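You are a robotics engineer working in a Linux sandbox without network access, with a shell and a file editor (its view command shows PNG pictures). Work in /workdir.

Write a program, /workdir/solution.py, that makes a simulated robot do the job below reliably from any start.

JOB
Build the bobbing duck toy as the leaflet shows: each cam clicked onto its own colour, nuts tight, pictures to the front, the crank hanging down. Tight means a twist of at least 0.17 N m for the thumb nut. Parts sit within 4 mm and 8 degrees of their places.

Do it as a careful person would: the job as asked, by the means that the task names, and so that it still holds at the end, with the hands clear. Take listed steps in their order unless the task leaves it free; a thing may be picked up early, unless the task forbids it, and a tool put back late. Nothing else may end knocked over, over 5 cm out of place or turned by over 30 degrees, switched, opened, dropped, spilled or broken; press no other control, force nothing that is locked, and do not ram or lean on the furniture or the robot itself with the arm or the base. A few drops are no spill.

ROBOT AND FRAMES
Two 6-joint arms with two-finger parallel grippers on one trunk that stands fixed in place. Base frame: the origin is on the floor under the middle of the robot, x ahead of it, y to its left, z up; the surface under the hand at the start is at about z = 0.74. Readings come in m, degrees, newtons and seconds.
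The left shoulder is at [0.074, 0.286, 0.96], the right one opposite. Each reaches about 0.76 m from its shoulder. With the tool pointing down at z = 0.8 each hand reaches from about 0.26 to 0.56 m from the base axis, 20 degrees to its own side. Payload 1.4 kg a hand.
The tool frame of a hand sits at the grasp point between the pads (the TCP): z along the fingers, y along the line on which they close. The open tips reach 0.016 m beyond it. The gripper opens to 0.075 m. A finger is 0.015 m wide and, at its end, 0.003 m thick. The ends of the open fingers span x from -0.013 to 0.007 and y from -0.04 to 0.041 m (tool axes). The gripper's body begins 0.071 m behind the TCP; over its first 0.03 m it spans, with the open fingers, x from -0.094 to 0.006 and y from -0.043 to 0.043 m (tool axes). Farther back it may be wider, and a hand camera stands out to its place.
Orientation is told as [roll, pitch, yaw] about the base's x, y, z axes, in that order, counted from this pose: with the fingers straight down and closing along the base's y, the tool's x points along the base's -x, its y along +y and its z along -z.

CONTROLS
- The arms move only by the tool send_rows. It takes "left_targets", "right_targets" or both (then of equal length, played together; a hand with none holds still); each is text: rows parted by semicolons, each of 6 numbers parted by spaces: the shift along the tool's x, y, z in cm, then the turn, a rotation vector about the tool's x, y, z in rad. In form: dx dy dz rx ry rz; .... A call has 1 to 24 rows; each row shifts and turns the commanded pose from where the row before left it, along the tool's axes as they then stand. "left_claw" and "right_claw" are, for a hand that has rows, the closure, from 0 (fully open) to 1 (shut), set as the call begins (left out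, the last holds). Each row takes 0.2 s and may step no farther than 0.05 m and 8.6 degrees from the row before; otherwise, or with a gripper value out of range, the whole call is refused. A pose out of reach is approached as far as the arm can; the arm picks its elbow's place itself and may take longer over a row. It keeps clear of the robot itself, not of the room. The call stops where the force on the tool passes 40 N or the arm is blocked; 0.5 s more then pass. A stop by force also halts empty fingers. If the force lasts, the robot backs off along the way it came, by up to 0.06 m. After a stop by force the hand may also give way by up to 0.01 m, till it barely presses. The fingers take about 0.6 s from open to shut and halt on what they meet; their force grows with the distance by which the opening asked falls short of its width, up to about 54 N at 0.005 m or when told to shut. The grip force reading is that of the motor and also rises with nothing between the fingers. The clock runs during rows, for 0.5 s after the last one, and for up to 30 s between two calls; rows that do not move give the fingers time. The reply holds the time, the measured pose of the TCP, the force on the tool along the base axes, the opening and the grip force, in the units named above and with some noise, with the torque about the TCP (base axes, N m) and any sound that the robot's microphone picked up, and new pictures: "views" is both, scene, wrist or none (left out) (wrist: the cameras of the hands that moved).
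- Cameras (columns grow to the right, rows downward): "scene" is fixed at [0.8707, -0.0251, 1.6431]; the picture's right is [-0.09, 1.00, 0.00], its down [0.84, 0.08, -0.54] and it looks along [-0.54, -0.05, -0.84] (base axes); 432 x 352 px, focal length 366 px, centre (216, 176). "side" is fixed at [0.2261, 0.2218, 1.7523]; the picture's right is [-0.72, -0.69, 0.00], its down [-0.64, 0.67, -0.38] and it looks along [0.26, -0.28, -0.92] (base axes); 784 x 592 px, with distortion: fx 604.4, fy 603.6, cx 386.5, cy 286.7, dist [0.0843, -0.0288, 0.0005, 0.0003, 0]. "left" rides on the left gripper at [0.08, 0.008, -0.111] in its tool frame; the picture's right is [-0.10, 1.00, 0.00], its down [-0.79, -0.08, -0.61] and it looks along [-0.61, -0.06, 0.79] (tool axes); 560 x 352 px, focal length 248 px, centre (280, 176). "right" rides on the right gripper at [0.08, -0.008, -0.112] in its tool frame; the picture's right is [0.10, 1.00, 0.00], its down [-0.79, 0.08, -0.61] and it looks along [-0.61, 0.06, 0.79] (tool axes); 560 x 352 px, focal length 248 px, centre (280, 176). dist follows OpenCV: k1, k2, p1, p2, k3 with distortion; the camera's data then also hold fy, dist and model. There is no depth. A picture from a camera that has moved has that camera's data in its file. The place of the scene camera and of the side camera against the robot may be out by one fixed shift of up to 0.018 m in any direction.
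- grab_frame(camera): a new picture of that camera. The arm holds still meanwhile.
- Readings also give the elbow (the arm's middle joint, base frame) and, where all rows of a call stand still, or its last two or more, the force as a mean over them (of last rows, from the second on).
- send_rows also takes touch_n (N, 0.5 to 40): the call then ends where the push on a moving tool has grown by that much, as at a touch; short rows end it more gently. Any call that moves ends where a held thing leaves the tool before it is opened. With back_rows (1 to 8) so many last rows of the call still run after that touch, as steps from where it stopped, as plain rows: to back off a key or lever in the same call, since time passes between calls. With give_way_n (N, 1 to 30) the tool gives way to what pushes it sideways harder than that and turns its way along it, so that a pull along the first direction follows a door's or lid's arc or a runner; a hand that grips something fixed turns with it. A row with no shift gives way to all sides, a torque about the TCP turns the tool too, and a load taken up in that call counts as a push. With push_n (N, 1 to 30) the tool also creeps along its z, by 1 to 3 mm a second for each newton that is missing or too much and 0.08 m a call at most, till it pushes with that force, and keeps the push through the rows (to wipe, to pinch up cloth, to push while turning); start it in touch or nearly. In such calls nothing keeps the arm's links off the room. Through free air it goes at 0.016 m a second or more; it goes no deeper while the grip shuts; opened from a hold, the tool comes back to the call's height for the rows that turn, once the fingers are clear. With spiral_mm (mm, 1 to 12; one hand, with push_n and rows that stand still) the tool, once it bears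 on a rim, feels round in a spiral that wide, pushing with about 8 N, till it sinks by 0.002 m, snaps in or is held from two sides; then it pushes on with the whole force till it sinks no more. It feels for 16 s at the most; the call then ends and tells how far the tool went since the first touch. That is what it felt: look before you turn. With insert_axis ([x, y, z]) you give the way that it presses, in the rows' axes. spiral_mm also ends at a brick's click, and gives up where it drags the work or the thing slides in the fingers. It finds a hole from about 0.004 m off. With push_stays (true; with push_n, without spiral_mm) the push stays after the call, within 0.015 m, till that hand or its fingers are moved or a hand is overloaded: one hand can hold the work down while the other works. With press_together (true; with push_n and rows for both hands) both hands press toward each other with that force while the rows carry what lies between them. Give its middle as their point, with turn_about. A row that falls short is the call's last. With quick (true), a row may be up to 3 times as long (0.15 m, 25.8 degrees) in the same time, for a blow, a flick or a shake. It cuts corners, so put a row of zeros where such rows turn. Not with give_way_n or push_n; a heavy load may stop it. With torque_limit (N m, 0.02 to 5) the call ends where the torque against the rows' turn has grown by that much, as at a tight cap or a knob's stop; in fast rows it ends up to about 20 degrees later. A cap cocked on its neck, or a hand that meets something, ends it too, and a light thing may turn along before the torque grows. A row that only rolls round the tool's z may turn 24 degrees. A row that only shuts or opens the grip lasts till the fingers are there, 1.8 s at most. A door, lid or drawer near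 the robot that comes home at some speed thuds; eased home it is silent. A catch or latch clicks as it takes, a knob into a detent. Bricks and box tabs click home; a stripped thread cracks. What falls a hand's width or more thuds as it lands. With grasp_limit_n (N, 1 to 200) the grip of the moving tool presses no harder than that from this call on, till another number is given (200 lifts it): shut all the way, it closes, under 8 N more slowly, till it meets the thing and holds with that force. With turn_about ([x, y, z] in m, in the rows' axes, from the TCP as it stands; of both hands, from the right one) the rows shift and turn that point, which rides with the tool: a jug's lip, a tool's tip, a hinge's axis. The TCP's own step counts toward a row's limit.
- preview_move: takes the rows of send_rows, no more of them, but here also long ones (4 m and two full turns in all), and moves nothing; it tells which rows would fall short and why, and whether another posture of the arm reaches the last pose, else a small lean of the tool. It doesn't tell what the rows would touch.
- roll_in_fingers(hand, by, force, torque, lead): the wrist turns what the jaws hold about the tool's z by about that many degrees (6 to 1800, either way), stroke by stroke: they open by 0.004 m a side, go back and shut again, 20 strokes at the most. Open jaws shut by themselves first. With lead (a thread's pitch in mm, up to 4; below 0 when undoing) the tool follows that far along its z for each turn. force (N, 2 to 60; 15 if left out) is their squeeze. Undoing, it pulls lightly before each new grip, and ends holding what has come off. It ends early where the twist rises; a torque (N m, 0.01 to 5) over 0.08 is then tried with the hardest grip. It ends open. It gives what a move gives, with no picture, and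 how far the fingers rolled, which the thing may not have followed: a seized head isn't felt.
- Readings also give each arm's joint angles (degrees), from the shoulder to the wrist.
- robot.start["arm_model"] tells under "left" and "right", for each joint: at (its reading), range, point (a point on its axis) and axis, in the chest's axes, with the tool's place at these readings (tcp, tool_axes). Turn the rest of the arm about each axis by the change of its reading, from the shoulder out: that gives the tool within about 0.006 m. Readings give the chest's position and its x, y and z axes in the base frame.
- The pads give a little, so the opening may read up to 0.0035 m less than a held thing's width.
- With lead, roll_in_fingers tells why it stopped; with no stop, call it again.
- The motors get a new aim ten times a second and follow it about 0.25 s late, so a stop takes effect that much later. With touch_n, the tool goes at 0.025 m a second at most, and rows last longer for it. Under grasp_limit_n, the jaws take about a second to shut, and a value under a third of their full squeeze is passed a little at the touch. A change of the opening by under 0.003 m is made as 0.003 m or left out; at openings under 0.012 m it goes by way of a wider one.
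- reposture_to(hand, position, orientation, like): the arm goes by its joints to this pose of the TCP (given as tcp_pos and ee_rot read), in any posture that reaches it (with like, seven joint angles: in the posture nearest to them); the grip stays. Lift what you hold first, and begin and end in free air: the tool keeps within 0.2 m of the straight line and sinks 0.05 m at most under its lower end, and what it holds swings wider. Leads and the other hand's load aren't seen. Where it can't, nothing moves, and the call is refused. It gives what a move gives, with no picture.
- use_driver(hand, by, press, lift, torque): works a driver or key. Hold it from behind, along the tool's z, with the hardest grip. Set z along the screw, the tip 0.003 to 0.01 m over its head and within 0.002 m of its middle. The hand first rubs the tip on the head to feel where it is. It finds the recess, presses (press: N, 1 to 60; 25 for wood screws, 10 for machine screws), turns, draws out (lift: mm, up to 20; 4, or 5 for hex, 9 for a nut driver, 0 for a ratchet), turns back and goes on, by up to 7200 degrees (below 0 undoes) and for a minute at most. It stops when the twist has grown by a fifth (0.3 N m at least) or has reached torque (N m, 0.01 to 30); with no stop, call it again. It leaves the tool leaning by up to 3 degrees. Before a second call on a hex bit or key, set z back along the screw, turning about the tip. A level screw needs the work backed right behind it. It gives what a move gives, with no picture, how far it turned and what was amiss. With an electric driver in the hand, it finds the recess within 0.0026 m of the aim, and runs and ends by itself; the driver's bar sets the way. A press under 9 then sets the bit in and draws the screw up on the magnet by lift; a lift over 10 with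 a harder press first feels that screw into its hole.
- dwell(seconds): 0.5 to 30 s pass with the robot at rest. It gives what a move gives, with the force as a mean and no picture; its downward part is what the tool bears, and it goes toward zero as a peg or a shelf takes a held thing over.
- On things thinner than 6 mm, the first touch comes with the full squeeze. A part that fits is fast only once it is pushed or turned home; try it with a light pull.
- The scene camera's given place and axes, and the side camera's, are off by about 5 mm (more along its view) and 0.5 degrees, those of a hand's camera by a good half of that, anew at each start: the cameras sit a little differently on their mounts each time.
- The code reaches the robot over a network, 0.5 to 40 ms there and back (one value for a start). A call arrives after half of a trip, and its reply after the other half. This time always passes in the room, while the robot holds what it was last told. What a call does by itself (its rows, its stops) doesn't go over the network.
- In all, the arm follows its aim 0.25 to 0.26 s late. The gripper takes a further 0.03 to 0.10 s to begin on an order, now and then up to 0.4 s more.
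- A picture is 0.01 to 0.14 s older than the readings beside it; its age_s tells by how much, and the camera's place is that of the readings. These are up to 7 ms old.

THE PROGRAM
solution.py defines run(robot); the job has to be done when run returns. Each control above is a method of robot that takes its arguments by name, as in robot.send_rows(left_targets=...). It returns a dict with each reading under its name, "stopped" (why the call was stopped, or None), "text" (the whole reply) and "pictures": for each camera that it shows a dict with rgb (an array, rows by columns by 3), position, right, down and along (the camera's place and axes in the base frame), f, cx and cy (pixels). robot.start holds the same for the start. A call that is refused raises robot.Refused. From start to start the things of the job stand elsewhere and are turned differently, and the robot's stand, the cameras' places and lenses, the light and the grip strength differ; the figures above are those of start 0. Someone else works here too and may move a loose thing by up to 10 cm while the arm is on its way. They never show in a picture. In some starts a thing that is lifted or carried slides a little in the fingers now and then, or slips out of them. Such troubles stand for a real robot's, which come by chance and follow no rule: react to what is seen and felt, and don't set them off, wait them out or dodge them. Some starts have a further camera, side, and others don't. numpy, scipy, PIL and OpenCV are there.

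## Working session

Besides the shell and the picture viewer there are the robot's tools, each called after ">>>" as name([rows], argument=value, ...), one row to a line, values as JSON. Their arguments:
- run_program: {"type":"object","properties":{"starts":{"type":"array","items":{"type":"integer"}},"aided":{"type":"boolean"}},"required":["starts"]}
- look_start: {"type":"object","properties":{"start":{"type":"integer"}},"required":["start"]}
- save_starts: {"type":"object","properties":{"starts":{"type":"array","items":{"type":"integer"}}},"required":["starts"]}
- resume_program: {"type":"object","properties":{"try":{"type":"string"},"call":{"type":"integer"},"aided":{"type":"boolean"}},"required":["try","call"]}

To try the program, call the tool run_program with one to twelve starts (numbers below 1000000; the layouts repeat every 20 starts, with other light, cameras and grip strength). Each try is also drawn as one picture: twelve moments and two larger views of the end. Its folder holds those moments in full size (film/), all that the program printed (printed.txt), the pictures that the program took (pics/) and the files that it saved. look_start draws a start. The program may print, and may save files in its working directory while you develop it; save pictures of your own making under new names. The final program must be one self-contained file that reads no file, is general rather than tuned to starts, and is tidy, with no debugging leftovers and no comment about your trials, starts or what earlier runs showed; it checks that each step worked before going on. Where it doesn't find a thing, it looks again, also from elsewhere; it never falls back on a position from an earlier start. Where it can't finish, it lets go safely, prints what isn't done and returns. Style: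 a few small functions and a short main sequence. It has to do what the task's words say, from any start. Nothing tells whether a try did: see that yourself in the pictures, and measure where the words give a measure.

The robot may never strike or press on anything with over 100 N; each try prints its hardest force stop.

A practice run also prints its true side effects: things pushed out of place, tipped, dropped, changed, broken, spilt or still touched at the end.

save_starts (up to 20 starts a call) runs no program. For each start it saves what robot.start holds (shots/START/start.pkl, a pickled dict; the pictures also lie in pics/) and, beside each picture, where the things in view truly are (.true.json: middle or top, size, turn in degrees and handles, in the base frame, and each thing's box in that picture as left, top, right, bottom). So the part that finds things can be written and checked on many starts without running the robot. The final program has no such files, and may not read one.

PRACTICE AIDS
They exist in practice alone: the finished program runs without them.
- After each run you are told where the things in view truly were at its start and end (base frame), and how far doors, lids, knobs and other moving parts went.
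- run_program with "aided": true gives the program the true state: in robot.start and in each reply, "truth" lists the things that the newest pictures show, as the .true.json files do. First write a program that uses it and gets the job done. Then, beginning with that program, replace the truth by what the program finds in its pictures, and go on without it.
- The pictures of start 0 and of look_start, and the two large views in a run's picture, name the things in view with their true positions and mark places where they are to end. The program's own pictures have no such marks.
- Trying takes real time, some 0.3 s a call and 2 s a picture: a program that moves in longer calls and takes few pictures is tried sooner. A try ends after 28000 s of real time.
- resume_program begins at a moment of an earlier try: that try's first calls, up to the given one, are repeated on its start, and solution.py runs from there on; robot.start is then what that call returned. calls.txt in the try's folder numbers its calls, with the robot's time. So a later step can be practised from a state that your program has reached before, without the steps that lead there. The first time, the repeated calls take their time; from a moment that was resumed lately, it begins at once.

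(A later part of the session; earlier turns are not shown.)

```bash
cd /workdir; cat src/35_search.py src/40_kinematics.py src/45_hand.py
```

```text
# -------------------------------------------------------------------- search

TABLE_X, TABLE_Y = (-215, 215), (-500, 500)


def tint(rgb):
    logs = np.log(np.asarray(rgb, np.float32) + 15)
    return (logs - logs[..., 1:2] * (1, 0.7, 1)).astype(np.float32)


@functools.lru_cache(maxsize=None)
def shades(paint):
    """The tints that a paint shows from shadow to glare."""
    glares = (0, 30, 60, 100, 150) if paint == "brass" else (0, 20)
    return cKDTree([tint(np.minimum(np.multiply(PAINTS[paint], light) + glare, 255))
                    for light in np.geomspace(0.35, 1.7, 16) for glare in glares])


def photo_tints(drawing):
    """The tint of each pixel, less the colour cast that the mat shows."""
    tints = tint(cv2.GaussianBlur(drawing.photo.rgb, None, 0.8))
    mat = (drawing.paints == "mat")[drawing.face]
    return tints - (np.median(tints[mat], axis=0) - tint(PAINTS["mat"])) * (1, 0, 1) if mat.sum() > 3000 else tints


def oddness(drawing, tints, wanted):
    """How unlike the drawn paint each of the wanted pixels looks."""
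    odd = np.zeros((HEIGHT, WIDTH))
    for paint in set(drawing.paints):
        mask = (drawing.paints == paint)[drawing.face] & wanted
        odd[mask] = shades(paint).query(tints[mask])[0]
    return odd


def likeness(drawing, body):
    """The share of a body's pixels that have the colour that is drawn there."""
    inside = cv2.erode(drawing.mask(body.name).astype(np.uint8), np.ones((3, 3))) > 0
    return (oddness(drawing, photo_tints(drawing), inside)[inside] < 0.2).sum() / (inside.sum() + 1)


def unexplained(drawing, shape, wanted):
    """The wanted pixels that the drawing does not explain, and those of them that have one of a shape's paints."""
    tints = photo_tints(drawing)
    odd = oddness(drawing, tints, wanted)
    mask = cv2.morphologyEx((odd > 0.16).astype(np.uint8), cv2.MORPH_OPEN, np.ones((4, 4))) > 0
    own = np.zeros_like(mask)
    own[mask] = np.min([shades(paint).query(tints[mask])[0] for paint in set(shape.paints) - {"hole"}], axis=0) < 0.15
    return mask, own


@functools.lru_cache(maxsize=None)
def resting_poses(shape):
    """The ways in which a shape can lie on a level top, with its middle over the origin."""
    poses, points = [], cloud_of(shape)
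    for rotation in [np.eye(3), turn(X, 180)] + [turn(axis, sign * 90) for axis in (X, Y) for sign in (1, -1)]:
        turned = points @ rotation.T
        middle, lowest = turned.mean(0), turned[:, 2].min()
        feet = turned[turned[:, 2] < lowest + 0.005 * np.linalg.norm(np.ptp(points, axis=0)), :2] - middle[:2]
        if min(feet.max(0).min(), -feet.min(0).max()) > 0.11 * (middle[2] - lowest):
            poses.append(pose(-np.r_[middle[:2], lowest], rotation))
    return poses


def silhouette(photo, shape, place, scale):
    """The shape's outline in a scaled photo, as a small picture with a border, and where its corner lies."""
    pixels = photo.project(apply(place, shape.corners)).clip(-WIDTH, 2 * WIDTH) * scale
    corner = np.floor(pixels.min(0)).astype(int) - 3
    picture = np.zeros(np.ceil(pixels.max(0) - corner + 4).astype(int)[::-1], np.uint8)
    spots = np.round((pixels - corner) * 16).astype(np.int32)
    for loops in shape.loops:
        cv2.fillPoly(picture, [spots[loop] for loop in loops], 1, shift=4)
    return picture, corner


def match_blob(drawing, shape, evidence, blob, level):
    """Scores and poses in which a shape, resting at a level, would cover a blob best."""
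    photo, size = drawing.photo, np.linalg.norm(np.ptp(shape.corners, axis=0))
    left, top, width, height = blob
    centre = np.array([left + width / 2, top + height / 2])
    scale = min(1.0, 45 * np.linalg.norm(photo.on_level(centre, level) - photo.pose[:3, 3]) / (size * photo.focal))
    border = 160
    small = np.pad(cv2.resize(evidence, None, fx=scale, fy=scale, interpolation=cv2.INTER_AREA), border)
    reach = int(min(max(width, height) * scale / 2 + 4, 40))
    matches = []
    for rest, yaw in itertools.product(resting_poses(shape), range(0, 360, 10)):
        middle = level + apply(rest, shape.corners)[:, 2].max() / 2
        place = pose((*photo.on_level(centre, middle)[:2], level), turn(Z, yaw)) @ rest
        picture, corner = silhouette(photo, shape, place, scale)
        template = (1.4 * picture - 0.4 * cv2.dilate(picture, np.ones((5, 5)))).astype(np.float32)
        u, v = (corner + border - reach).clip(0)
        window = small[v:v + len(picture) + 2 * reach, u:u + picture.shape[1] + 2 * reach]
        if min(np.subtract(window.shape, picture.shape)) >= 0:
            _, score, _, spot = cv2.minMaxLoc(cv2.matchTemplate(window, template, cv2.TM_CCORR))
            shift = photo.on_level(centre + (np.add(spot, (u, v)) - border - corner) / scale, middle) - photo.on_level(centre, middle)
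            matches.append((score / scale ** 2, shifted(place, shift)))
    return sorted(matches, key=lambda match: -match[0])


def sightings(drawing, shape):
    """For each patch of the shape's colours that the drawing does not explain: the likeliest poses."""
    photo = drawing.photo
    hidden = cv2.dilate((drawing.paints == "finger")[drawing.face].astype(np.uint8), np.ones((9, 9))) > 0
    mask, own = unexplained(drawing, shape, ~hidden)
    evidence = np.where(hidden, 0, 1.6 * mask + 0.4 * own - 1).astype(np.float32)
    near_own = cv2.dilate(cv2.morphologyEx(own.astype(np.uint8), cv2.MORPH_OPEN, np.ones((3, 3))), np.ones((9, 9)))
    _, _, boxes, centres = cv2.connectedComponentsWithStats(near_own * mask)
    smallest = np.prod(np.sort(np.ptp(shape.corners, axis=0))[:2])
    for box, centre in sorted(zip(boxes[1:], centres[1:]), key=lambda pair: -pair[0][4]):
        nearness = drawing.nearness[int(centre[1]), int(centre[0])]
        ground = apply(photo.pose, photo.rays(centre) / nearness) if nearness > 0 else photo.on_level(centre, -3)
        distance = apply(inverse(photo.pose), ground)[2]
        on_table = TABLE_X[0] < ground[0] < TABLE_X[1] and TABLE_Y[0] < ground[1] < TABLE_Y[1] and distance > 0
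        if on_table and box[4] * (distance / photo.focal) ** 2 > 0.35 * smallest:
            matches = []
            for level in {round(ground[2]), 0} if ground[2] > 1 else {round(ground[2])}:
                matches += match_blob(drawing, shape, evidence, box[:4], level)
            yield distinct(shape, sorted(matches, key=lambda match: -match[0]))


def distinct(shape, matches, count=4):
    """The best few poses that differ in where they put the shape's surface."""
    kept, trees = [], []
    for score, place in matches[:40]:
        points = apply(place, cloud_of(shape))
        if score > 0.6 * matches[0][0] > 0 and len(kept) < count and all(tree.query(points)[0].max() > 4 for tree in trees):
            kept.append((score, place))
            trees.append(cKDTree(points))
    return kept
# ---------------------------------------------------------------- kinematics

POINTING_DOWN = np.diag([-1.0, 1.0, -1.0])
UPPER_ARM, FOREARM, FOREARM_BEND = 264.0, np.hypot(245, 60), np.arctan2(60, 245)
WRIST_LINK, WRIST_IN_TOOL = 74.1, np.array([-44.0, 0.0, -166.2])
LOWER_LIMITS = np.radians([-140, -85, 34, -85, -85, -115])
UPPER_LIMITS = np.radians([140, 115, 172, 85, 85, 115])
ROW_UNITS, ROW_RESOLUTION = np.repeat([10.0, 1.0], 3), np.repeat([100, 10000], 3)
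SIDE = {"left": 1, "right": -1}


def arm_root(hand):
    return np.array([60.0, 300.0 * SIDE[hand], 960.0])


def forward(hand, joints):
    """The tool's pose in the base frame, and its six-by-six Jacobian."""
    links = ((0, 0, 0), (20, 0, 0), (0, 0, UPPER_ARM), (245, 0, 60), (0, 0, -WRIST_LINK), (0, 0, 0))
    angles = joints - np.radians([0, 0, 90, 90, 0, 0])
    frame, points, axes = pose(arm_root(hand)), [], []
    for link, axis, angle in zip(links, (Z, Y, Y, Y, X, Z), angles):
        frame = frame @ pose(link, turn(axis, np.degrees(angle)))
        points.append(frame[:3, 3])
        axes.append(frame[:3, :3] @ axis)
    tool = frame @ pose(rotation=POINTING_DOWN) @ pose(-WRIST_IN_TOOL)
    return tool, np.r_[np.cross(axes, tool[:3, 3] - points).T, np.transpose(axes)]


def joints_for(hand, tool):
    """The joint angles for one pose of the tool or for many; a stretched elbow where it is out of reach."""
    axes = tool[..., :3, :3]
    x, y, z = (axes @ WRIST_IN_TOOL + tool[..., :3, 3] - arm_root(hand)).T
    swing = np.arctan2(y, x)
    first, second, third = np.swapaxes((axes @ POINTING_DOWN).T, 0, 1)
    ahead, aside = np.cos(swing) * first + np.sin(swing) * second, np.cos(swing) * second - np.sin(swing) * first
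    pitch, lean, roll = np.arctan2(ahead[2], third[2]), -np.arcsin(aside[2].clip(-1, 1)), np.arctan2(aside[0], aside[1])
    out, up = np.hypot(x, y) - 20 + WRIST_LINK * np.sin(pitch), z + WRIST_LINK * np.cos(pitch)
    bend = np.arccos(np.clip((out ** 2 + up ** 2 - UPPER_ARM ** 2 - FOREARM ** 2) / (2 * UPPER_ARM * FOREARM), -1, 1))
    shoulder = np.arctan2(out, up) - np.arctan2(FOREARM * np.sin(bend), UPPER_ARM + FOREARM * np.cos(bend))
    elbow = bend + FOREARM_BEND
    return np.array([swing, shoulder, elbow, pitch + np.pi - shoulder - elbow, lean, roll]).T


def joint_leeway(joints):
    """How many degrees the joint nearest to its limit has left; those of an opening elbow count for little."""
    return np.degrees(np.minimum((joints - LOWER_LIMITS) * (1, 1, 0.3, 1, 1, 1), UPPER_LIMITS - joints).min(-1))


def raised(hand, joints, height):
    """Joint angles that hold the tool higher, and otherwise as nearly the same as their limits allow."""
    target = shifted(forward(hand, joints)[0], height * Z)
    exact = joints_for(hand, target)
    joints = exact.clip(LOWER_LIMITS, UPPER_LIMITS)
    weights = np.array([0.2, 0.2, 1, 60, 60, 60])
    for _ in range(0 if joint_leeway(exact) >= 0 else 5):
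        place, jacobian = forward(hand, joints)
        miss = np.r_[target[:3, 3] - place[:3, 3], rotvec(target[:3, :3] @ place[:3, :3].T)]
        joints = joints + lsq_linear(np.r_[jacobian * weights[:, None], 10 * np.eye(6)], np.r_[miss * weights, np.zeros(6)],
                                     (LOWER_LIMITS - joints, UPPER_LIMITS - joints), "bvls").x
    return joints


def read_joints(hand, reply):
    """The joint angles, from all the readings that tell of them."""
    side = SIDE[hand]
    told = np.radians(np.delete(reply[f"{hand}_joint angles"], 2) - np.array([0, 0, 0, 0, 90, 0]))
    joints = told * [-side, 1, 1, 1, side, side]
    tool, jacobian = forward(hand, joints)
    rotation = Rotation.from_euler("xyz", reply[f"{hand}_ee_rot"], degrees=True).as_matrix() @ POINTING_DOWN
    miss = np.r_[np.multiply(reply[f"{hand}_tcp_pos"], 1000) - tool[:3, 3], rotvec(rotation @ tool[:3, :3].T)]
    weights = np.r_[np.full(3, 1 / 0.1), np.full(3, 1 / 0.001)]
    rows = np.r_[jacobian * weights[:, None], np.eye(6) / 0.001]
    return joints + np.linalg.lstsq(rows, np.r_[miss * weights, np.zeros(6)], rcond=None)[0]


def rows_text(command, poses):
    """The rows that lead the commanded pose through the poses, and the pose that they leave it in."""
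    rows = []
    for place in poses:
        digits = difference(command, place) / ROW_UNITS * ROW_RESOLUTION
        step = np.round(digits) * (np.abs(digits).max() > 1) / ROW_RESOLUTION
        command = nudged(command, step * ROW_UNITS)
        rows.append(" ".join(f"{value:.4f}" for value in step))
    return "; ".join(rows), command


def joint_steps(start, end, degrees=3.0):
    count = int(np.degrees(np.linalg.norm((end - start) * (1, 1, 1, 0.8, 0.6, 0.5))) / degrees) + 1
    return list(np.linspace(start, end, count + 1)[1:])


def row_share(hand, start, end):
    """How much of a row's length it takes to get from some joint angles to others."""
    step = difference(forward(hand, start)[0], forward(hand, end)[0])
    return max(np.linalg.norm(step[:3]) / 42, np.degrees(np.linalg.norm(step[3:])) / 7.5)


def thinned(hand, path, corners):
    """The path without its start, in rows of a fair length that keep its corners."""
    rows = [path[0]]
    for i, joints in enumerate(path[1:], 1):
        if row_share(hand, rows[-1], joints) > 0.5 or i in corners or i == len(path) - 1:
            rows += [joints] * (1 + (i in corners))
    return rows[1:]
# --------------------------------------------------------------------- hands

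FRICTION_BAND = np.radians([0.3, 0.62, 0.36, 0.24, 0.26, 0.24])
BACKLASH = np.radians([0.1, 0, 0, 0, 0.03, 0])
FLEX = np.array([0.05, 0.05, 0.05, 0.09, 0.09, 0.09])
STIFFNESS = 1000 * np.array([80, 80, 80, 10, 10, 10])
STILL = np.radians(0.02)


class Calibration:
    """A Kalman filter for the errors of both arms' joint readings and for where the kit lies."""

    def __init__(self):
        self.offsets = {side: np.zeros(6) for side in SIDE}
        self.kit = pose((400, 0, MAT_HEIGHT))
        self.spread = np.diag(np.square(np.r_[np.full(12, np.radians(1.6)), 25, 25, 2, np.radians(3)]))
        self.columns = {"left": np.arange(6), "right": np.arange(6, 12)}

    def tool(self, side, joints):
        return inverse(self.kit) @ forward(side, joints + self.offsets[side])[0]

    def joints(self, side, tool):
        return joints_for(side, self.kit @ tool) - self.offsets[side]

    def slopes(self, side, joints):
        """How the tool's pose, in its own axes, changes with each of the unknowns."""
        place, jacobian = forward(side, joints + self.offsets[side])
        tool = inverse(self.kit) @ place
        slopes = np.zeros((6, 16))
        slopes[:, self.columns[side]] = np.kron(np.eye(2), place[:3, :3].T) @ jacobian
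        by_kit = np.r_[np.c_[np.eye(3), np.cross(Z, tool[:3, 3])], np.c_[np.zeros((3, 3)), Z]]
        slopes[:, 12:] = -np.kron(np.eye(2), tool[:3, :3].T) @ by_kit
        return slopes

    def tool_spread(self, side, joints):
        slopes = self.slopes(side, joints)
        return slopes @ self.spread @ slopes.T

    def moved(self, side, change):
        columns = self.columns[side]
        self.spread[columns, columns] += np.radians(0.2) ** 2 * min(np.linalg.norm(change), 1) + np.radians(0.015) ** 2

    def update(self, side, joints, tool, doubt):
        spread = self.tool_spread(side, joints)
        gain = self.spread @ self.slopes(side, joints).T @ inverse(spread)
        step = gain @ difference(self.tool(side, joints), tool)
        self.spread = self.spread - gain @ (spread - doubt) @ gain.T
        self.kit = nudged(self.kit, np.r_[step[12:15], 0, 0, step[15]])
        for name, columns in self.columns.items():
            self.offsets[name] = self.offsets[name] + step[columns]
        self.offsets[side] = joints_for(side, self.kit @ tool) - joints


def between(start, end, count):
    """Poses at even steps along the straight way from one pose to another."""
    step = difference(start, end)
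    return [nudged(start, step * part) for part in np.arange(1, count + 1) / count]


class Hand:
    """One arm: it moves its tool through the kit frame, allowing for the friction of its joints."""

    def __init__(self, robot, side, calibration):
        self.robot, self.side, self.calibration = robot, side, calibration
        self.sag = np.zeros(6)
        self.held, self.grasp, self.first_grasp = None, None, None
        self.joints = read_joints(side, robot.start)
        self.read(robot.start)
        picture = robot.start["pictures"][side]
        axes = Rotation.from_matrix(np.c_[picture["right"], picture["down"], picture["along"]]).as_matrix()
        self.mount = inverse(forward(side, self.joints)[0]) @ pose(np.multiply(picture["position"], 1000), axes)
        self.mount_spread = covariance(2.5, 0.2)
        self.take_up_command()

    def read(self, reply, aim=None):
        motors = read_joints(self.side, reply)
        if aim is not None:
            strain = aim - self.sag - motors
            motors = motors - FLEX * (strain - strain.clip(-FRICTION_BAND, FRICTION_BAND))
        joints = np.clip(self.joints, motors - BACKLASH, motors + BACKLASH)
        self.calibration.moved(self.side, joints - self.joints)
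        self.joints, self.width = joints, 1000 * reply[f"{self.side}_gripper_width"]
        self.reply = reply
        if self.held:
            self.held.pose = self.tool() @ inverse(self.grasp)

    def tool(self):
        return self.calibration.tool(self.side, self.joints)

    def joints_at(self, tool):
        return self.calibration.joints(self.side, tool)

    def leeway(self, tool):
        return joint_leeway(self.joints_at(tool))

    def allowed(self, tool, points):
        """Whether the robot, going by its own readings, sees points of the hand clear of its stand."""
        x, _, z = apply(forward(self.side, self.joints_at(tool) + self.sag)[0], points).T
        return not ((x < SHELF_FRONT + 6) & (z < SHELF_TOP + 3)).any()

    def take_up_command(self):
        """Sets the commanded pose to the one that holds the arm where it is."""
        self.aim = self.joints + self.sag
        self.command = forward(self.side, self.aim)[0]
        angles = Rotation.from_matrix(self.command[:3, :3] @ POINTING_DOWN).as_euler("xyz", degrees=True)
        self.read(self.robot.reposture_to(hand=self.side, position=list(self.command[:3, 3] / 1000), orientation=list(angles)))

    def send(self, aims, **options):
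        """Plays joint aims as rows; false if the robot stopped on the way."""
        aims = [part for a, b in zip([self.aim, *aims], aims) for part in np.linspace(a, b, int(row_share(self.side, a, b)) + 2)[1:]]
        for first in range(0, len(aims), 24):
            rows, command = rows_text(self.command, [forward(self.side, aim)[0] for aim in aims[first:first + 24]])
            reply = self.robot.send_rows(**{f"{self.side}_targets": rows}, **options)
            if reply["stopped"] or "out of reach" in reply["text"]:
                self.read(reply)
                self.take_up_command()
                return False
            self.read(reply, aims[:first + 24][-1])
            self.command = command
        self.aim = aims[-1]
        return True

    def lead(self, change, share=1.0):
        """How far ahead of the joints the aim has to be to keep them moving that way."""
        return self.sag + share * FRICTION_BAND * np.sign(change) * (np.abs(change) > STILL)

    def follow(self, path, **options):
        changes = np.diff([self.joints, *path], axis=0)
        aims = [self.joints + self.lead(changes[0], 0.6)] if len(path) > 1 else []
        return self.send(aims + [joints + self.lead(change) for joints, change in zip(path, changes)], **options)

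    def line(self, target, step=15.0, **options):
        shift, angle = np.linalg.norm(difference(self.tool(), target).reshape(2, 3), axis=1)
        count = int(max(shift / step, np.degrees(angle) / min(step, 6))) + 1
        return self.follow([self.joints_at(tool) for tool in between(self.tool(), target, count)], **options)

    def miss(self, target, tip):
        """How far the tool is from a target: at a point that it carries, and in degrees."""
        tool = self.tool()
        return apply(target, tip) - apply(tool, tip), np.degrees(rotvec(target[:3, :3] @ tool[:3, :3].T))

    def jacobian(self, tip):
        """How a point that the tool carries moves and turns with each joint, in the kit's axes."""
        place, jacobian = forward(self.side, self.joints + self.calibration.offsets[self.side])
        jacobian[:3] += np.cross(jacobian[3:].T, place[:3, :3] @ tip).T
        return np.kron(np.eye(2), self.calibration.kit[:3, :3].T) @ jacobian

    def strain(self, force, tip):
        """How far the aim has to lie beyond the joints for a point to push with a force."""
        return self.jacobian(tip)[:3].T @ force * (1 + FLEX) / STIFFNESS

    def push(self, target, force, tip, **options):
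        """Aims at a target, and so far beyond it that a point would push there with a force."""
        aim = self.joints_at(target) + self.sag + self.strain(force, tip)
        return self.send(list(np.linspace(self.aim, aim, 4)[1:]), **options)

    def relax(self):
        self.send([self.joints + self.sag])

    def settle(self, target, tip=PAD, within=0.9, tries=6):
        """Closes in on a target in free air, and learns meanwhile how far the arm sags."""
        for _ in range(tries):
            shift, angles = self.miss(target, tip)
            if np.linalg.norm(shift * (1, 1, 0.5)) < within and np.linalg.norm(angles) < 0.6 * within:
                return True
            before, wanted = self.joints, self.joints_at(target)
            change = (wanted - before) * (np.abs(wanted - before) > 0.3 * FRICTION_BAND)
            self.follow([before + change])
            self.sag += 0.35 * (before + change - self.joints).clip(-FRICTION_BAND, FRICTION_BAND) * (change != 0)
        return False

    def cloud(self):
        """Points all over the gripper and what it holds."""
        points = gripper_cloud(round(self.width))
        return np.r_[points, apply(inverse(self.grasp), cloud_of(self.held.shape))] if self.held else points

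    def set_opening(self, opening, **options):
        self.send([self.joints + self.sag] * 3, **{f"{self.side}_claw": float(np.clip(1 - opening / FULL_OPENING, 0, 1))}, **options)

    def hold(self, part, planned):
        """Notes how a part sits between the shut fingers: as it was seen, but squared up and centred by the pads."""
        step = difference(planned @ pose(PAD), inverse(part.pose) @ self.tool() @ pose(PAD)) * (1, 0, 1, 0, 1, 0)
        self.held, self.grasp = part, nudged(planned @ pose(PAD), step) @ pose(-PAD)
        self.first_grasp, self.held_width = self.grasp, self.width

    def bodies(self):
        tool = self.tool()
        fingers = [Body(f"finger {self.side} {sign}", shape, tool @ pose(sign * self.width / 2 * Y)) for sign, shape in FINGERS.items()]
        return [Body(f"palm {self.side}", PALM, tool), *fingers]
```

```bash
cd /workdir; cat src/50_planning.py src/60_bench.py src/65_plans.py
```

```text
# ------------------------------------------------------------------ planning

MAP_CORNER, MAP_SIZE = np.array([-400, -600]), (800, 1200)
MARGINS = (0, 1, 2, 3, 5, 7, 10, 14)
ROOMY = MARGINS[-1]
WAYS_OUT = [Z] + [turn(Z, heading) @ turn(Y, lean) @ Z for lean in (25, 50) for heading in range(0, 360, 45)]


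@functools.lru_cache(maxsize=None)
def gripper_cloud(opening):
    fingers = [cloud_of(FINGERS[side]) + side * opening / 2 * Y for side in FINGERS]
    return np.concatenate(fingers + [PALM.cloud(7), WRIST.cloud(9)])


def upward_faces(bodies):
    """The faces that look up, from the lowest to the highest: height, outline on the map and paint."""
    faces = []
    for body in bodies:
        corners = apply(body.pose, body.shape.corners)
        for i in np.flatnonzero(body.shape.normals @ body.pose[2, :3] > 0.05):
            loop = corners[body.shape.loops[i][0]]
            outline = np.round((loop[:, :2] - MAP_CORNER)[:, ::-1] * 16).astype(np.int32)
            faces.append((loop[:, 2].max(), outline, body.shape.paints[i]))
    return sorted(faces, key=lambda face: face[0])


class Relief:
    """The height of whatever stands on the table, to keep a hand that comes from above clear of it."""

    def __init__(self, bodies):
        heights = np.zeros(MAP_SIZE, np.float32)
        for height, outline, _ in upward_faces(bodies):
            cv2.fillPoly(heights, [outline], float(height), shift=4)
        self.layers = {margin: cv2.dilate(heights, cv2.getStructuringElement(cv2.MORPH_ELLIPSE, (2 * margin + 1,) * 2))
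                       + margin for margin in MARGINS}

    def cells(self, points):
        return np.ravel_multi_index(np.round(points[:, :2] - MAP_CORNER).astype(int).T, MAP_SIZE, mode="clip")

    def shortfall(self, points, margin):
        """How much higher the points would have to be to keep that margin."""
        return (self.layers[margin].take(self.cells(points)) - points[:, 2]).max()

    def clearance(self, points):
        if points[:, 2].min() < 0:
            return -1
        cells = self.cells(points)
        return max(itertools.takewhile(lambda margin: (self.layers[margin].take(cells) <= points[:, 2]).all(), MARGINS), default=-1)
# --------------------------------------------------------------------- bench

ON_THE_MAT = covariance((1.5, 1.5, 0.1), (0.05, 0.05, 0.6))
RESTING = covariance((1.5, 1.5, 0.1), (0.25, 0.25, 3))
DISTURBED = covariance((5, 5, 1.5), (4, 4, 10))
HELD = covariance((0.3, 0.15, 0.3), (0.3, 0.4, 0.3))
SLIPPED = covariance((3, 0.3, 3), (0.7, 8, 0.7))
LOST = covariance(8, (3.5, 3.5, 2))


class Trouble(Exception):
    """A step did not work out."""


def greenness(rgb):
    rgb = np.asarray(rgb, np.float32)
    return np.clip(np.log((rgb[..., 1] + 10) / (rgb[..., 0] + 10)) / 0.2, -1, 1)


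def upper_hull(heights):
    """The lowest curve that bends only downwards and lies over all the heights."""
    index = np.arange(len(heights))
    hull = np.array(heights, float)
    for i, j in itertools.combinations(index, 2):
        hull[i:j + 1] = np.maximum(hull[i:j + 1], np.interp(index[i:j + 1], (i, j), (heights[i], heights[j])))
    return hull


class Bench:
    """The two hands and what is known of the things before them."""

    def __init__(self, robot):
        self.calibration = Calibration()
        self.hands = [Hand(robot, side, self.calibration) for side in SIDE]
        self.mat = Body("mat", Shape().box(np.mean(MAT_X), 0, np.ptp(MAT_X), np.ptp(MAT_Y), -3, 0, "mat"), np.eye(4))
        self.racks = Body("racks", racks_shape(), np.eye(4))
        self.leaflet = Body("leaflet", Shape().box(300, 0, 180, 500, 0, 80, "card").box(315, 0, 150, 500, 80, 320, "card"), np.eye(4))
        self.base = Body("base", base_shape(), np.eye(4))
        self.parts = kit_parts(self.base)

    def bodies(self):
        return [self.mat, self.racks, self.base] + [part for part in self.parts if part.pose is not None]

    def relief(self, *without):
        shelf = Body("shelf", shelf_shape(), inverse(self.calibration.kit))
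        return Relief([body for body in self.bodies() + [self.leaflet, shelf] if body not in without])

    def mounted(self):
        return [part for part in self.parts if part.mounted]

    # Looking

    def photo(self, hand):
        hand.send([hand.aim], views="wrist")
        return Photo(hand.reply["pictures"][hand.side], hand.tool() @ hand.mount)

    def fit_mount(self, hand, photo):
        """Finds from the fingers in a photo how the camera sits on the hand."""
        gripper = hand.bodies()
        before, guess = photo.pose, Guess(photo, hand.mount_spread)
        if View(photo, self.bodies() + gripper).fit([guess], gripper[1:], 0.6, 3):
            hand.mount, hand.mount_spread = hand.mount @ inverse(before) @ photo.pose, guess.doubt * 4
        photo.pose = hand.tool() @ hand.mount

    def orient(self, hand, photo, lost=False):
        """Finds from a photo where the hand and the toy are, searching ever more widely."""
        gripper = hand.bodies()
        view = View(photo, self.bodies() + gripper)
        riders = [photo, *gripper[1:]] + ([hand.held] if hand.held else [])
        near = self.calibration.tool_spread(hand.side, hand.joints)
        far = about(pose(hand.tool()[2, 3] * Z), LOST)
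        for tool_spread, base_spread, tries in ((near, ON_THE_MAT, 2), (near, 100 * ON_THE_MAT, 4), (far, ON_THE_MAT, 12))[2 * lost:]:
            tool = Guess(gripper[0], tool_spread, riders)
            if view.fit([tool, Guess(self.base, base_spread, self.mounted())], [self.mat, self.racks, self.base], 0.72, tries):
                self.calibration.update(hand.side, hand.joints, gripper[0].pose, tool.doubt)
                return view
        raise Trouble(f"the {hand.side} camera does not make out the kit")

    def look(self, hand):
        view = self.orient(hand, self.photo(hand))
        if hand.held:
            self.check_grasp(hand, view)
        return view

    def check_grasp(self, hand, view):
        """Finds the held part between the fingers, where it may have slid."""
        part, pads = hand.held, hand.first_grasp @ pose(PAD)
        part.pose = hand.tool() @ inverse(hand.first_grasp)
        guess = Guess(part, about(pads, HELD))
        if not view.fit([guess], [part], 0.6) or guess.surprise() > 6:
            part.pose = hand.tool() @ inverse(hand.first_grasp)
            if not view.fit([Guess(part, about(pads, SLIPPED))], [part], 0.6, 8):
                raise Trouble(f"the {part.name} is not seen between the fingers")
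            hand.first_grasp = inverse(part.pose) @ hand.tool()
        hand.grasp = inverse(part.pose) @ hand.tool()

    def confirm(self, view, part, *spreads):
        """Fits a part to a view; false if it is not about where it was thought to be."""
        riders = [other for other in self.mounted() if other.parent is part]
        for spread in spreads or (level(part, RESTING), level(part, DISTURBED)):
            guess = Guess(part, spread, riders)
            before = guess.state()
            if view.fit([guess], [part], 0.6, 3) and likeness(view.drawing, part) > 0.4:
                return True
            guess.restore(before)
        return False

    def search(self, view, part):
        """Looks all over a view for a part; what lay where it was thought to be is forgotten if it is found."""
        before = part.pose
        view.bodies = [body for body in view.bodies if body is not part]
        view.redraw()
        candidates = [place for matches in sightings(view.drawing, part.shape) for _, place in matches]
        view.bodies.append(part)
        best = 0, before
        for part.pose in candidates:
            if view.fit([Guess(part, level(part, 4 * RESTING))], [part], 0.65) and likeness(view.drawing, part) > 0.5:
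                best = max(best, (view.share(part) + 0.05 * (part.pose[2, 2] > 0.9), part.pose), key=lambda pair: pair[0])
        part.pose = best[1]
        view.bodies = [body for body in view.bodies if body.pose is not None]
        view.redraw()
        return best[0] > 0

    def match_mat(self, hand, photo):
        """Moves a photo's pose over the table to where the green of the mat matches best."""
        cell = 4
        spots = np.moveaxis(np.mgrid[-400:400:cell, -600:600:cell, 0:1], 0, -1)[:, :, 0]
        pixels = photo.project(spots)
        seen = (apply(inverse(photo.pose), spots)[..., 2] > NEAR) & (np.abs(pixels - photo.centre) < photo.centre).all(-1)
        ground = greenness(photo.colours(pixels)) * seen * (Drawing(photo, hand.bodies()).face_at(pixels) == 0)
        plan = np.full(MAP_SIZE, -1, np.float32)
        for _, outline, paint in upward_faces(self.bodies()):
            cv2.fillPoly(plan, [outline], float(greenness(PAINTS[paint])), shift=4)
        plan = plan[::cell, ::cell]
        plan[np.abs(spots[..., 0] + 10) > 200] = plan[np.abs(spots[..., 1]) > 430] = 0
        padded = np.pad(ground.astype(np.float32), 60)
        matches = []
        for yaw in range(-30, 31, 2):
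            turned = cv2.warpAffine(plan, cv2.getRotationMatrix2D((150, 100), yaw, 1), plan.shape[::-1])
            _, score, _, (j, i) = cv2.minMaxLoc(cv2.matchTemplate(padded, turned, cv2.TM_CCORR))
            matches.append((score, (i - 60) * cell, (j - 60) * cell, yaw))
        _, x, y, yaw = max(matches)
        return pose((x, y, 0), turn(Z, yaw))

    def find_kit(self, hand):
        """Finds the kit in this hand's camera, from one place after another."""
        for x, y in ((320, 150), (300, 60), (340, 250), (280, 200)):
            place = pose((x, y * SIDE[hand.side], 950), turn(Y, -8) @ POINTING_DOWN)
            hand.follow(joint_steps(hand.joints, joints_for(hand.side, place)))
            photo = self.photo(hand)
            self.fit_mount(hand, photo)
            tool = inverse(self.match_mat(hand, photo)) @ hand.tool()
            self.calibration.update(hand.side, hand.joints, tool, self.calibration.tool_spread(hand.side, hand.joints) * 0.9)
            photo.pose = hand.tool() @ hand.mount
            with contextlib.suppress(Trouble):
                return self.orient(hand, photo, lost=True)
        raise Trouble("the kit was not found")

    # Moving

    def way_out(self, hand, tool, relief):
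        """The nearest pose with room all round, along a straight way that never gets tighter."""
        points = apply(tool, hand.cloud())
        first = relief.clearance(points)
        best, shift = (first, 0), np.zeros(3)
        for direction in WAYS_OUT:
            room = first
            for distance in range(5, 200, 5):
                cost = distance * (1 if direction is Z else 1.6)
                before, room = room, relief.clearance(points + distance * direction)
                if (ROOMY, -cost) <= best or room < before or hand.leeway(shifted(tool, distance * direction)) < -1:
                    break
                if (room, -cost) > best:
                    best, shift = (room, -cost), distance * direction
        return shifted(tool, shift)

    def way_over(self, hand, start, end, relief):
        """Joint angles that lead up from the start, over everything in between, and down to the end."""
        route = [start] + joint_steps(start, end, 1.5)
        lifts = np.zeros(len(route))
        for _ in range(6):
            path = [raised(hand.side, joints, lift) for joints, lift in zip(route, lifts)]
            short = [relief.shortfall(apply(self.calibration.tool(hand.side, joints), hand.cloud()), ROOMY) for joints in path]
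            if max(short) < 1:
                break
            lifts = upper_hull(lifts + np.maximum(short, 0))
        rise, sink = ([raised(hand.side, route[k], lift) for lift in np.arange(0, lifts[k], 15)] for k in (0, -1))
        return rise + path + sink[::-1], (len(rise), len(rise) + len(path) - 1)

    def travel(self, hand, joints, relief):
        """Moves out of where the hand is, and over everything to the joint angles."""
        out = self.way_out(hand, hand.tool(), relief)
        leaving = [hand.joints] + [hand.joints_at(tool) for tool in between(hand.tool(), out, 8)]
        path, corners = self.way_over(hand, leaving[-1], joints, relief)
        corners = [len(leaving) + i for i in (0, *corners)]
        if not hand.follow(thinned(hand.side, leaving + path, corners)):
            raise Trouble(f"the {hand.side} arm was stopped: {hand.reply['stopped'] or 'out of reach'}")

    def come_near(self, hand, target):
        """Brings a hand to the nearest roomy place by a target, and tells where that lies from the target."""
        for other in self.hands:
            if other is not hand:
                self.park(other)
        relief = self.relief(hand.held)
        roomy = self.way_out(hand, target, relief)
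        self.travel(hand, hand.joints_at(roomy), relief)
        return (roomy - target)[:3, 3]

    def park(self, hand):
        rest = joints_for(hand.side, pose((300, 420 * SIDE[hand.side], 990), turn(Y, -10) @ POINTING_DOWN))
        if np.abs(hand.joints - rest).max() > 0.1:
            self.travel(hand, rest, self.relief(hand.held))
# --------------------------------------------------------------------- plans

SPARE_OPENING, PARTING = 14.0, 5.0
ANGLES = range(-180, 180, 10)
SPOTS = ((-90, -165), (60, -165), (110, 15), (-135, 0), (-140, 160), (0, 150), (-100, -280), (30, -280))


class Place:
    """Where a part is to be put: a pose that rides on a body, and how far the part slides in there."""

    def __init__(self, body, offset, depth):
        self.body, self.offset, self.depth = body, offset, depth

    def pose(self, height=0.0, aside=(0, 0)):
        return self.body.pose @ pose((*aside, height)) @ self.offset

    def height(self, part):
        return (inverse(self.body.pose) @ part.pose)[2, 3] - self.offset[2, 3]


def tilted(point, degrees):
    return pose(point, turn(Y, degrees)) @ pose(np.negative(point))


def goals(part):
    """The places that are right for a part. Cards before the toy are only set in, leaning away from it."""
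    if part.kind in ("bulrush", "frog"):
        return [Place(part.parent, part.goal @ pose(8 * Z) @ tilted(-TAB * Z, -5.5), TAB - 8)]
    return [Place(part.parent, inverse(part.parent.goal) @ part.goal @ symmetry, part.depth) for symmetry in part.symmetries]


class Plan:
    """One way to carry a part: the hand, its pose on the part as it shuts and as it holds, the width, and the place."""

    def __init__(self, hand, approach, grasp, width, place):
        self.hand, self.approach, self.grasp, self.width, self.place = hand, approach, grasp, width, place


class Planner:
    """Rates all the ways in which either hand can hold a part, and finds a way for it to its goal."""

    def __init__(self, bench, part):
        self.bench, self.part = bench, part
        self.surroundings = bench.relief(part)
        grasps = []
        for (rank, (point, closing, width)), sign, shallow in itertools.product(enumerate(part.grips), (1, -1), (0, 3.5)):
            across = sign * np.array(closing, float)
            for angle in ANGLES:
                along = turn(across, angle) @ (across * across[2] - Z)
                along /= np.linalg.norm(along)
                grasp = pose(point, np.c_[np.cross(across, along), across, along]) @ pose(-PAD - shallow * Z)
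                grasps.append((grasp, width, (2 if part.kind != "nut" else 0) * min(rank, 3) + 1.5 * shallow))
        self.grasps, self.widths, self.costs = (np.array(column) for column in zip(*grasps))

    def rate(self, place, spare, rise, wanted=True):
        """For each hand and grasp, how much reach and room there is with the part in a pose; nought for none."""
        tools = place @ self.grasps
        leeway = np.min([[hand.leeway(shifted(tools, lift * Z)) for hand in self.bench.hands] for lift in (0, rise)], axis=0)
        possible = (leeway > 0) & (tools[:, 2, 2] < -0.45) & wanted
        room = np.zeros(possible.shape)
        for i in np.flatnonzero(possible.any(0)):
            points = gripper_cloud(round(min(self.widths[i] + spare, FULL_OPENING)))
            room[:, i] = self.surroundings.clearance(apply(tools[i], points))
            if room[0, i] >= 1 and (self.bench.calibration.kit @ tools[i])[0, 3] < SHELF_FRONT + 200:
                room[:, i] *= [hand.allowed(tools[i], points) for hand in self.bench.hands]
        lean = np.degrees(np.arccos(-tools[:, 2, 2].clip(-1, 1)))
        return (20 + leeway.clip(0, 8) + 1.5 * room.clip(0, 5) - 0.06 * lean - self.costs) * (possible & (room >= 1))

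    def rate_taking(self, place):
        return self.rate(place, SPARE_OPENING, 25)

    def rate_putting(self, place):
        upright = self.grasps[:, 2, 2] < -0.999 if self.part.kind == "nut" else True
        return self.rate(place.pose(), PARTING, place.depth + 8, upright)

    def rate_dropping(self, place):
        """As for putting, but a stout part may also be let go leaning by one step of the grasps' angles."""
        ratings = self.rate_putting(place).reshape(2, -1, len(ANGLES))
        leaning = np.maximum(np.roll(ratings, 1, 2), np.roll(ratings, -1, 2)) * 0.5 * (self.part.kind in ("cam", "duck"))
        return np.maximum(ratings, leaning).reshape(2, -1)

    def stops(self):
        """The places where the part could be put down to take it anew."""
        for spot, rest, yaw in itertools.product(SPOTS, resting_poses(self.part.shape), range(0, 360, 30)):
            place = Place(self.bench.mat, pose((*spot, 0), turn(Z, yaw)) @ rest, 0)
            if self.surroundings.clearance(apply(place.pose(20), cloud_of(self.part.shape)) * (1, 1, 0) + 14 * Z) >= ROOMY:
                yield place

    def plan(self):
        """The first move of the shortest way to the goal."""
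        skews = [tilted(10 * Z, degrees) for degrees in ((0, 5, 10) if self.part.kind == "deck" else (0,))]
        starts = np.array([self.rate_taking(self.part.pose @ skew) * 0.85 ** i for i, skew in enumerate(skews)])
        start = starts.max(0)
        ends = [(place, self.rate_putting(place)) for place in goals(self.part)]
        stops = None
        for _ in range(4):
            ratings = np.array([np.minimum(start, rating) * (1 + 0.001 * (start + rating)) for _, rating in ends])
            if ratings.max() > 0:
                end, hand, i = np.unravel_index(ratings.argmax(), ratings.shape)
                approach = skews[starts[:, hand, i].argmax()] @ self.grasps[i]
                return Plan(self.bench.hands[hand], approach, self.grasps[i], self.widths[i], ends[end][0])
            if stops is None:
                stops = [(place, self.rate_taking(place.pose()), self.rate_dropping(place)) for place in self.stops()]
            if not stops:
                break
            onward = np.max([rating for _, rating in ends], axis=0)
            ends = [(place, np.minimum(putting, np.minimum(taking, onward).max())) for place, taking, putting in stops]
        raise Trouble(f"no way was found to carry the {self.part.name}")
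```

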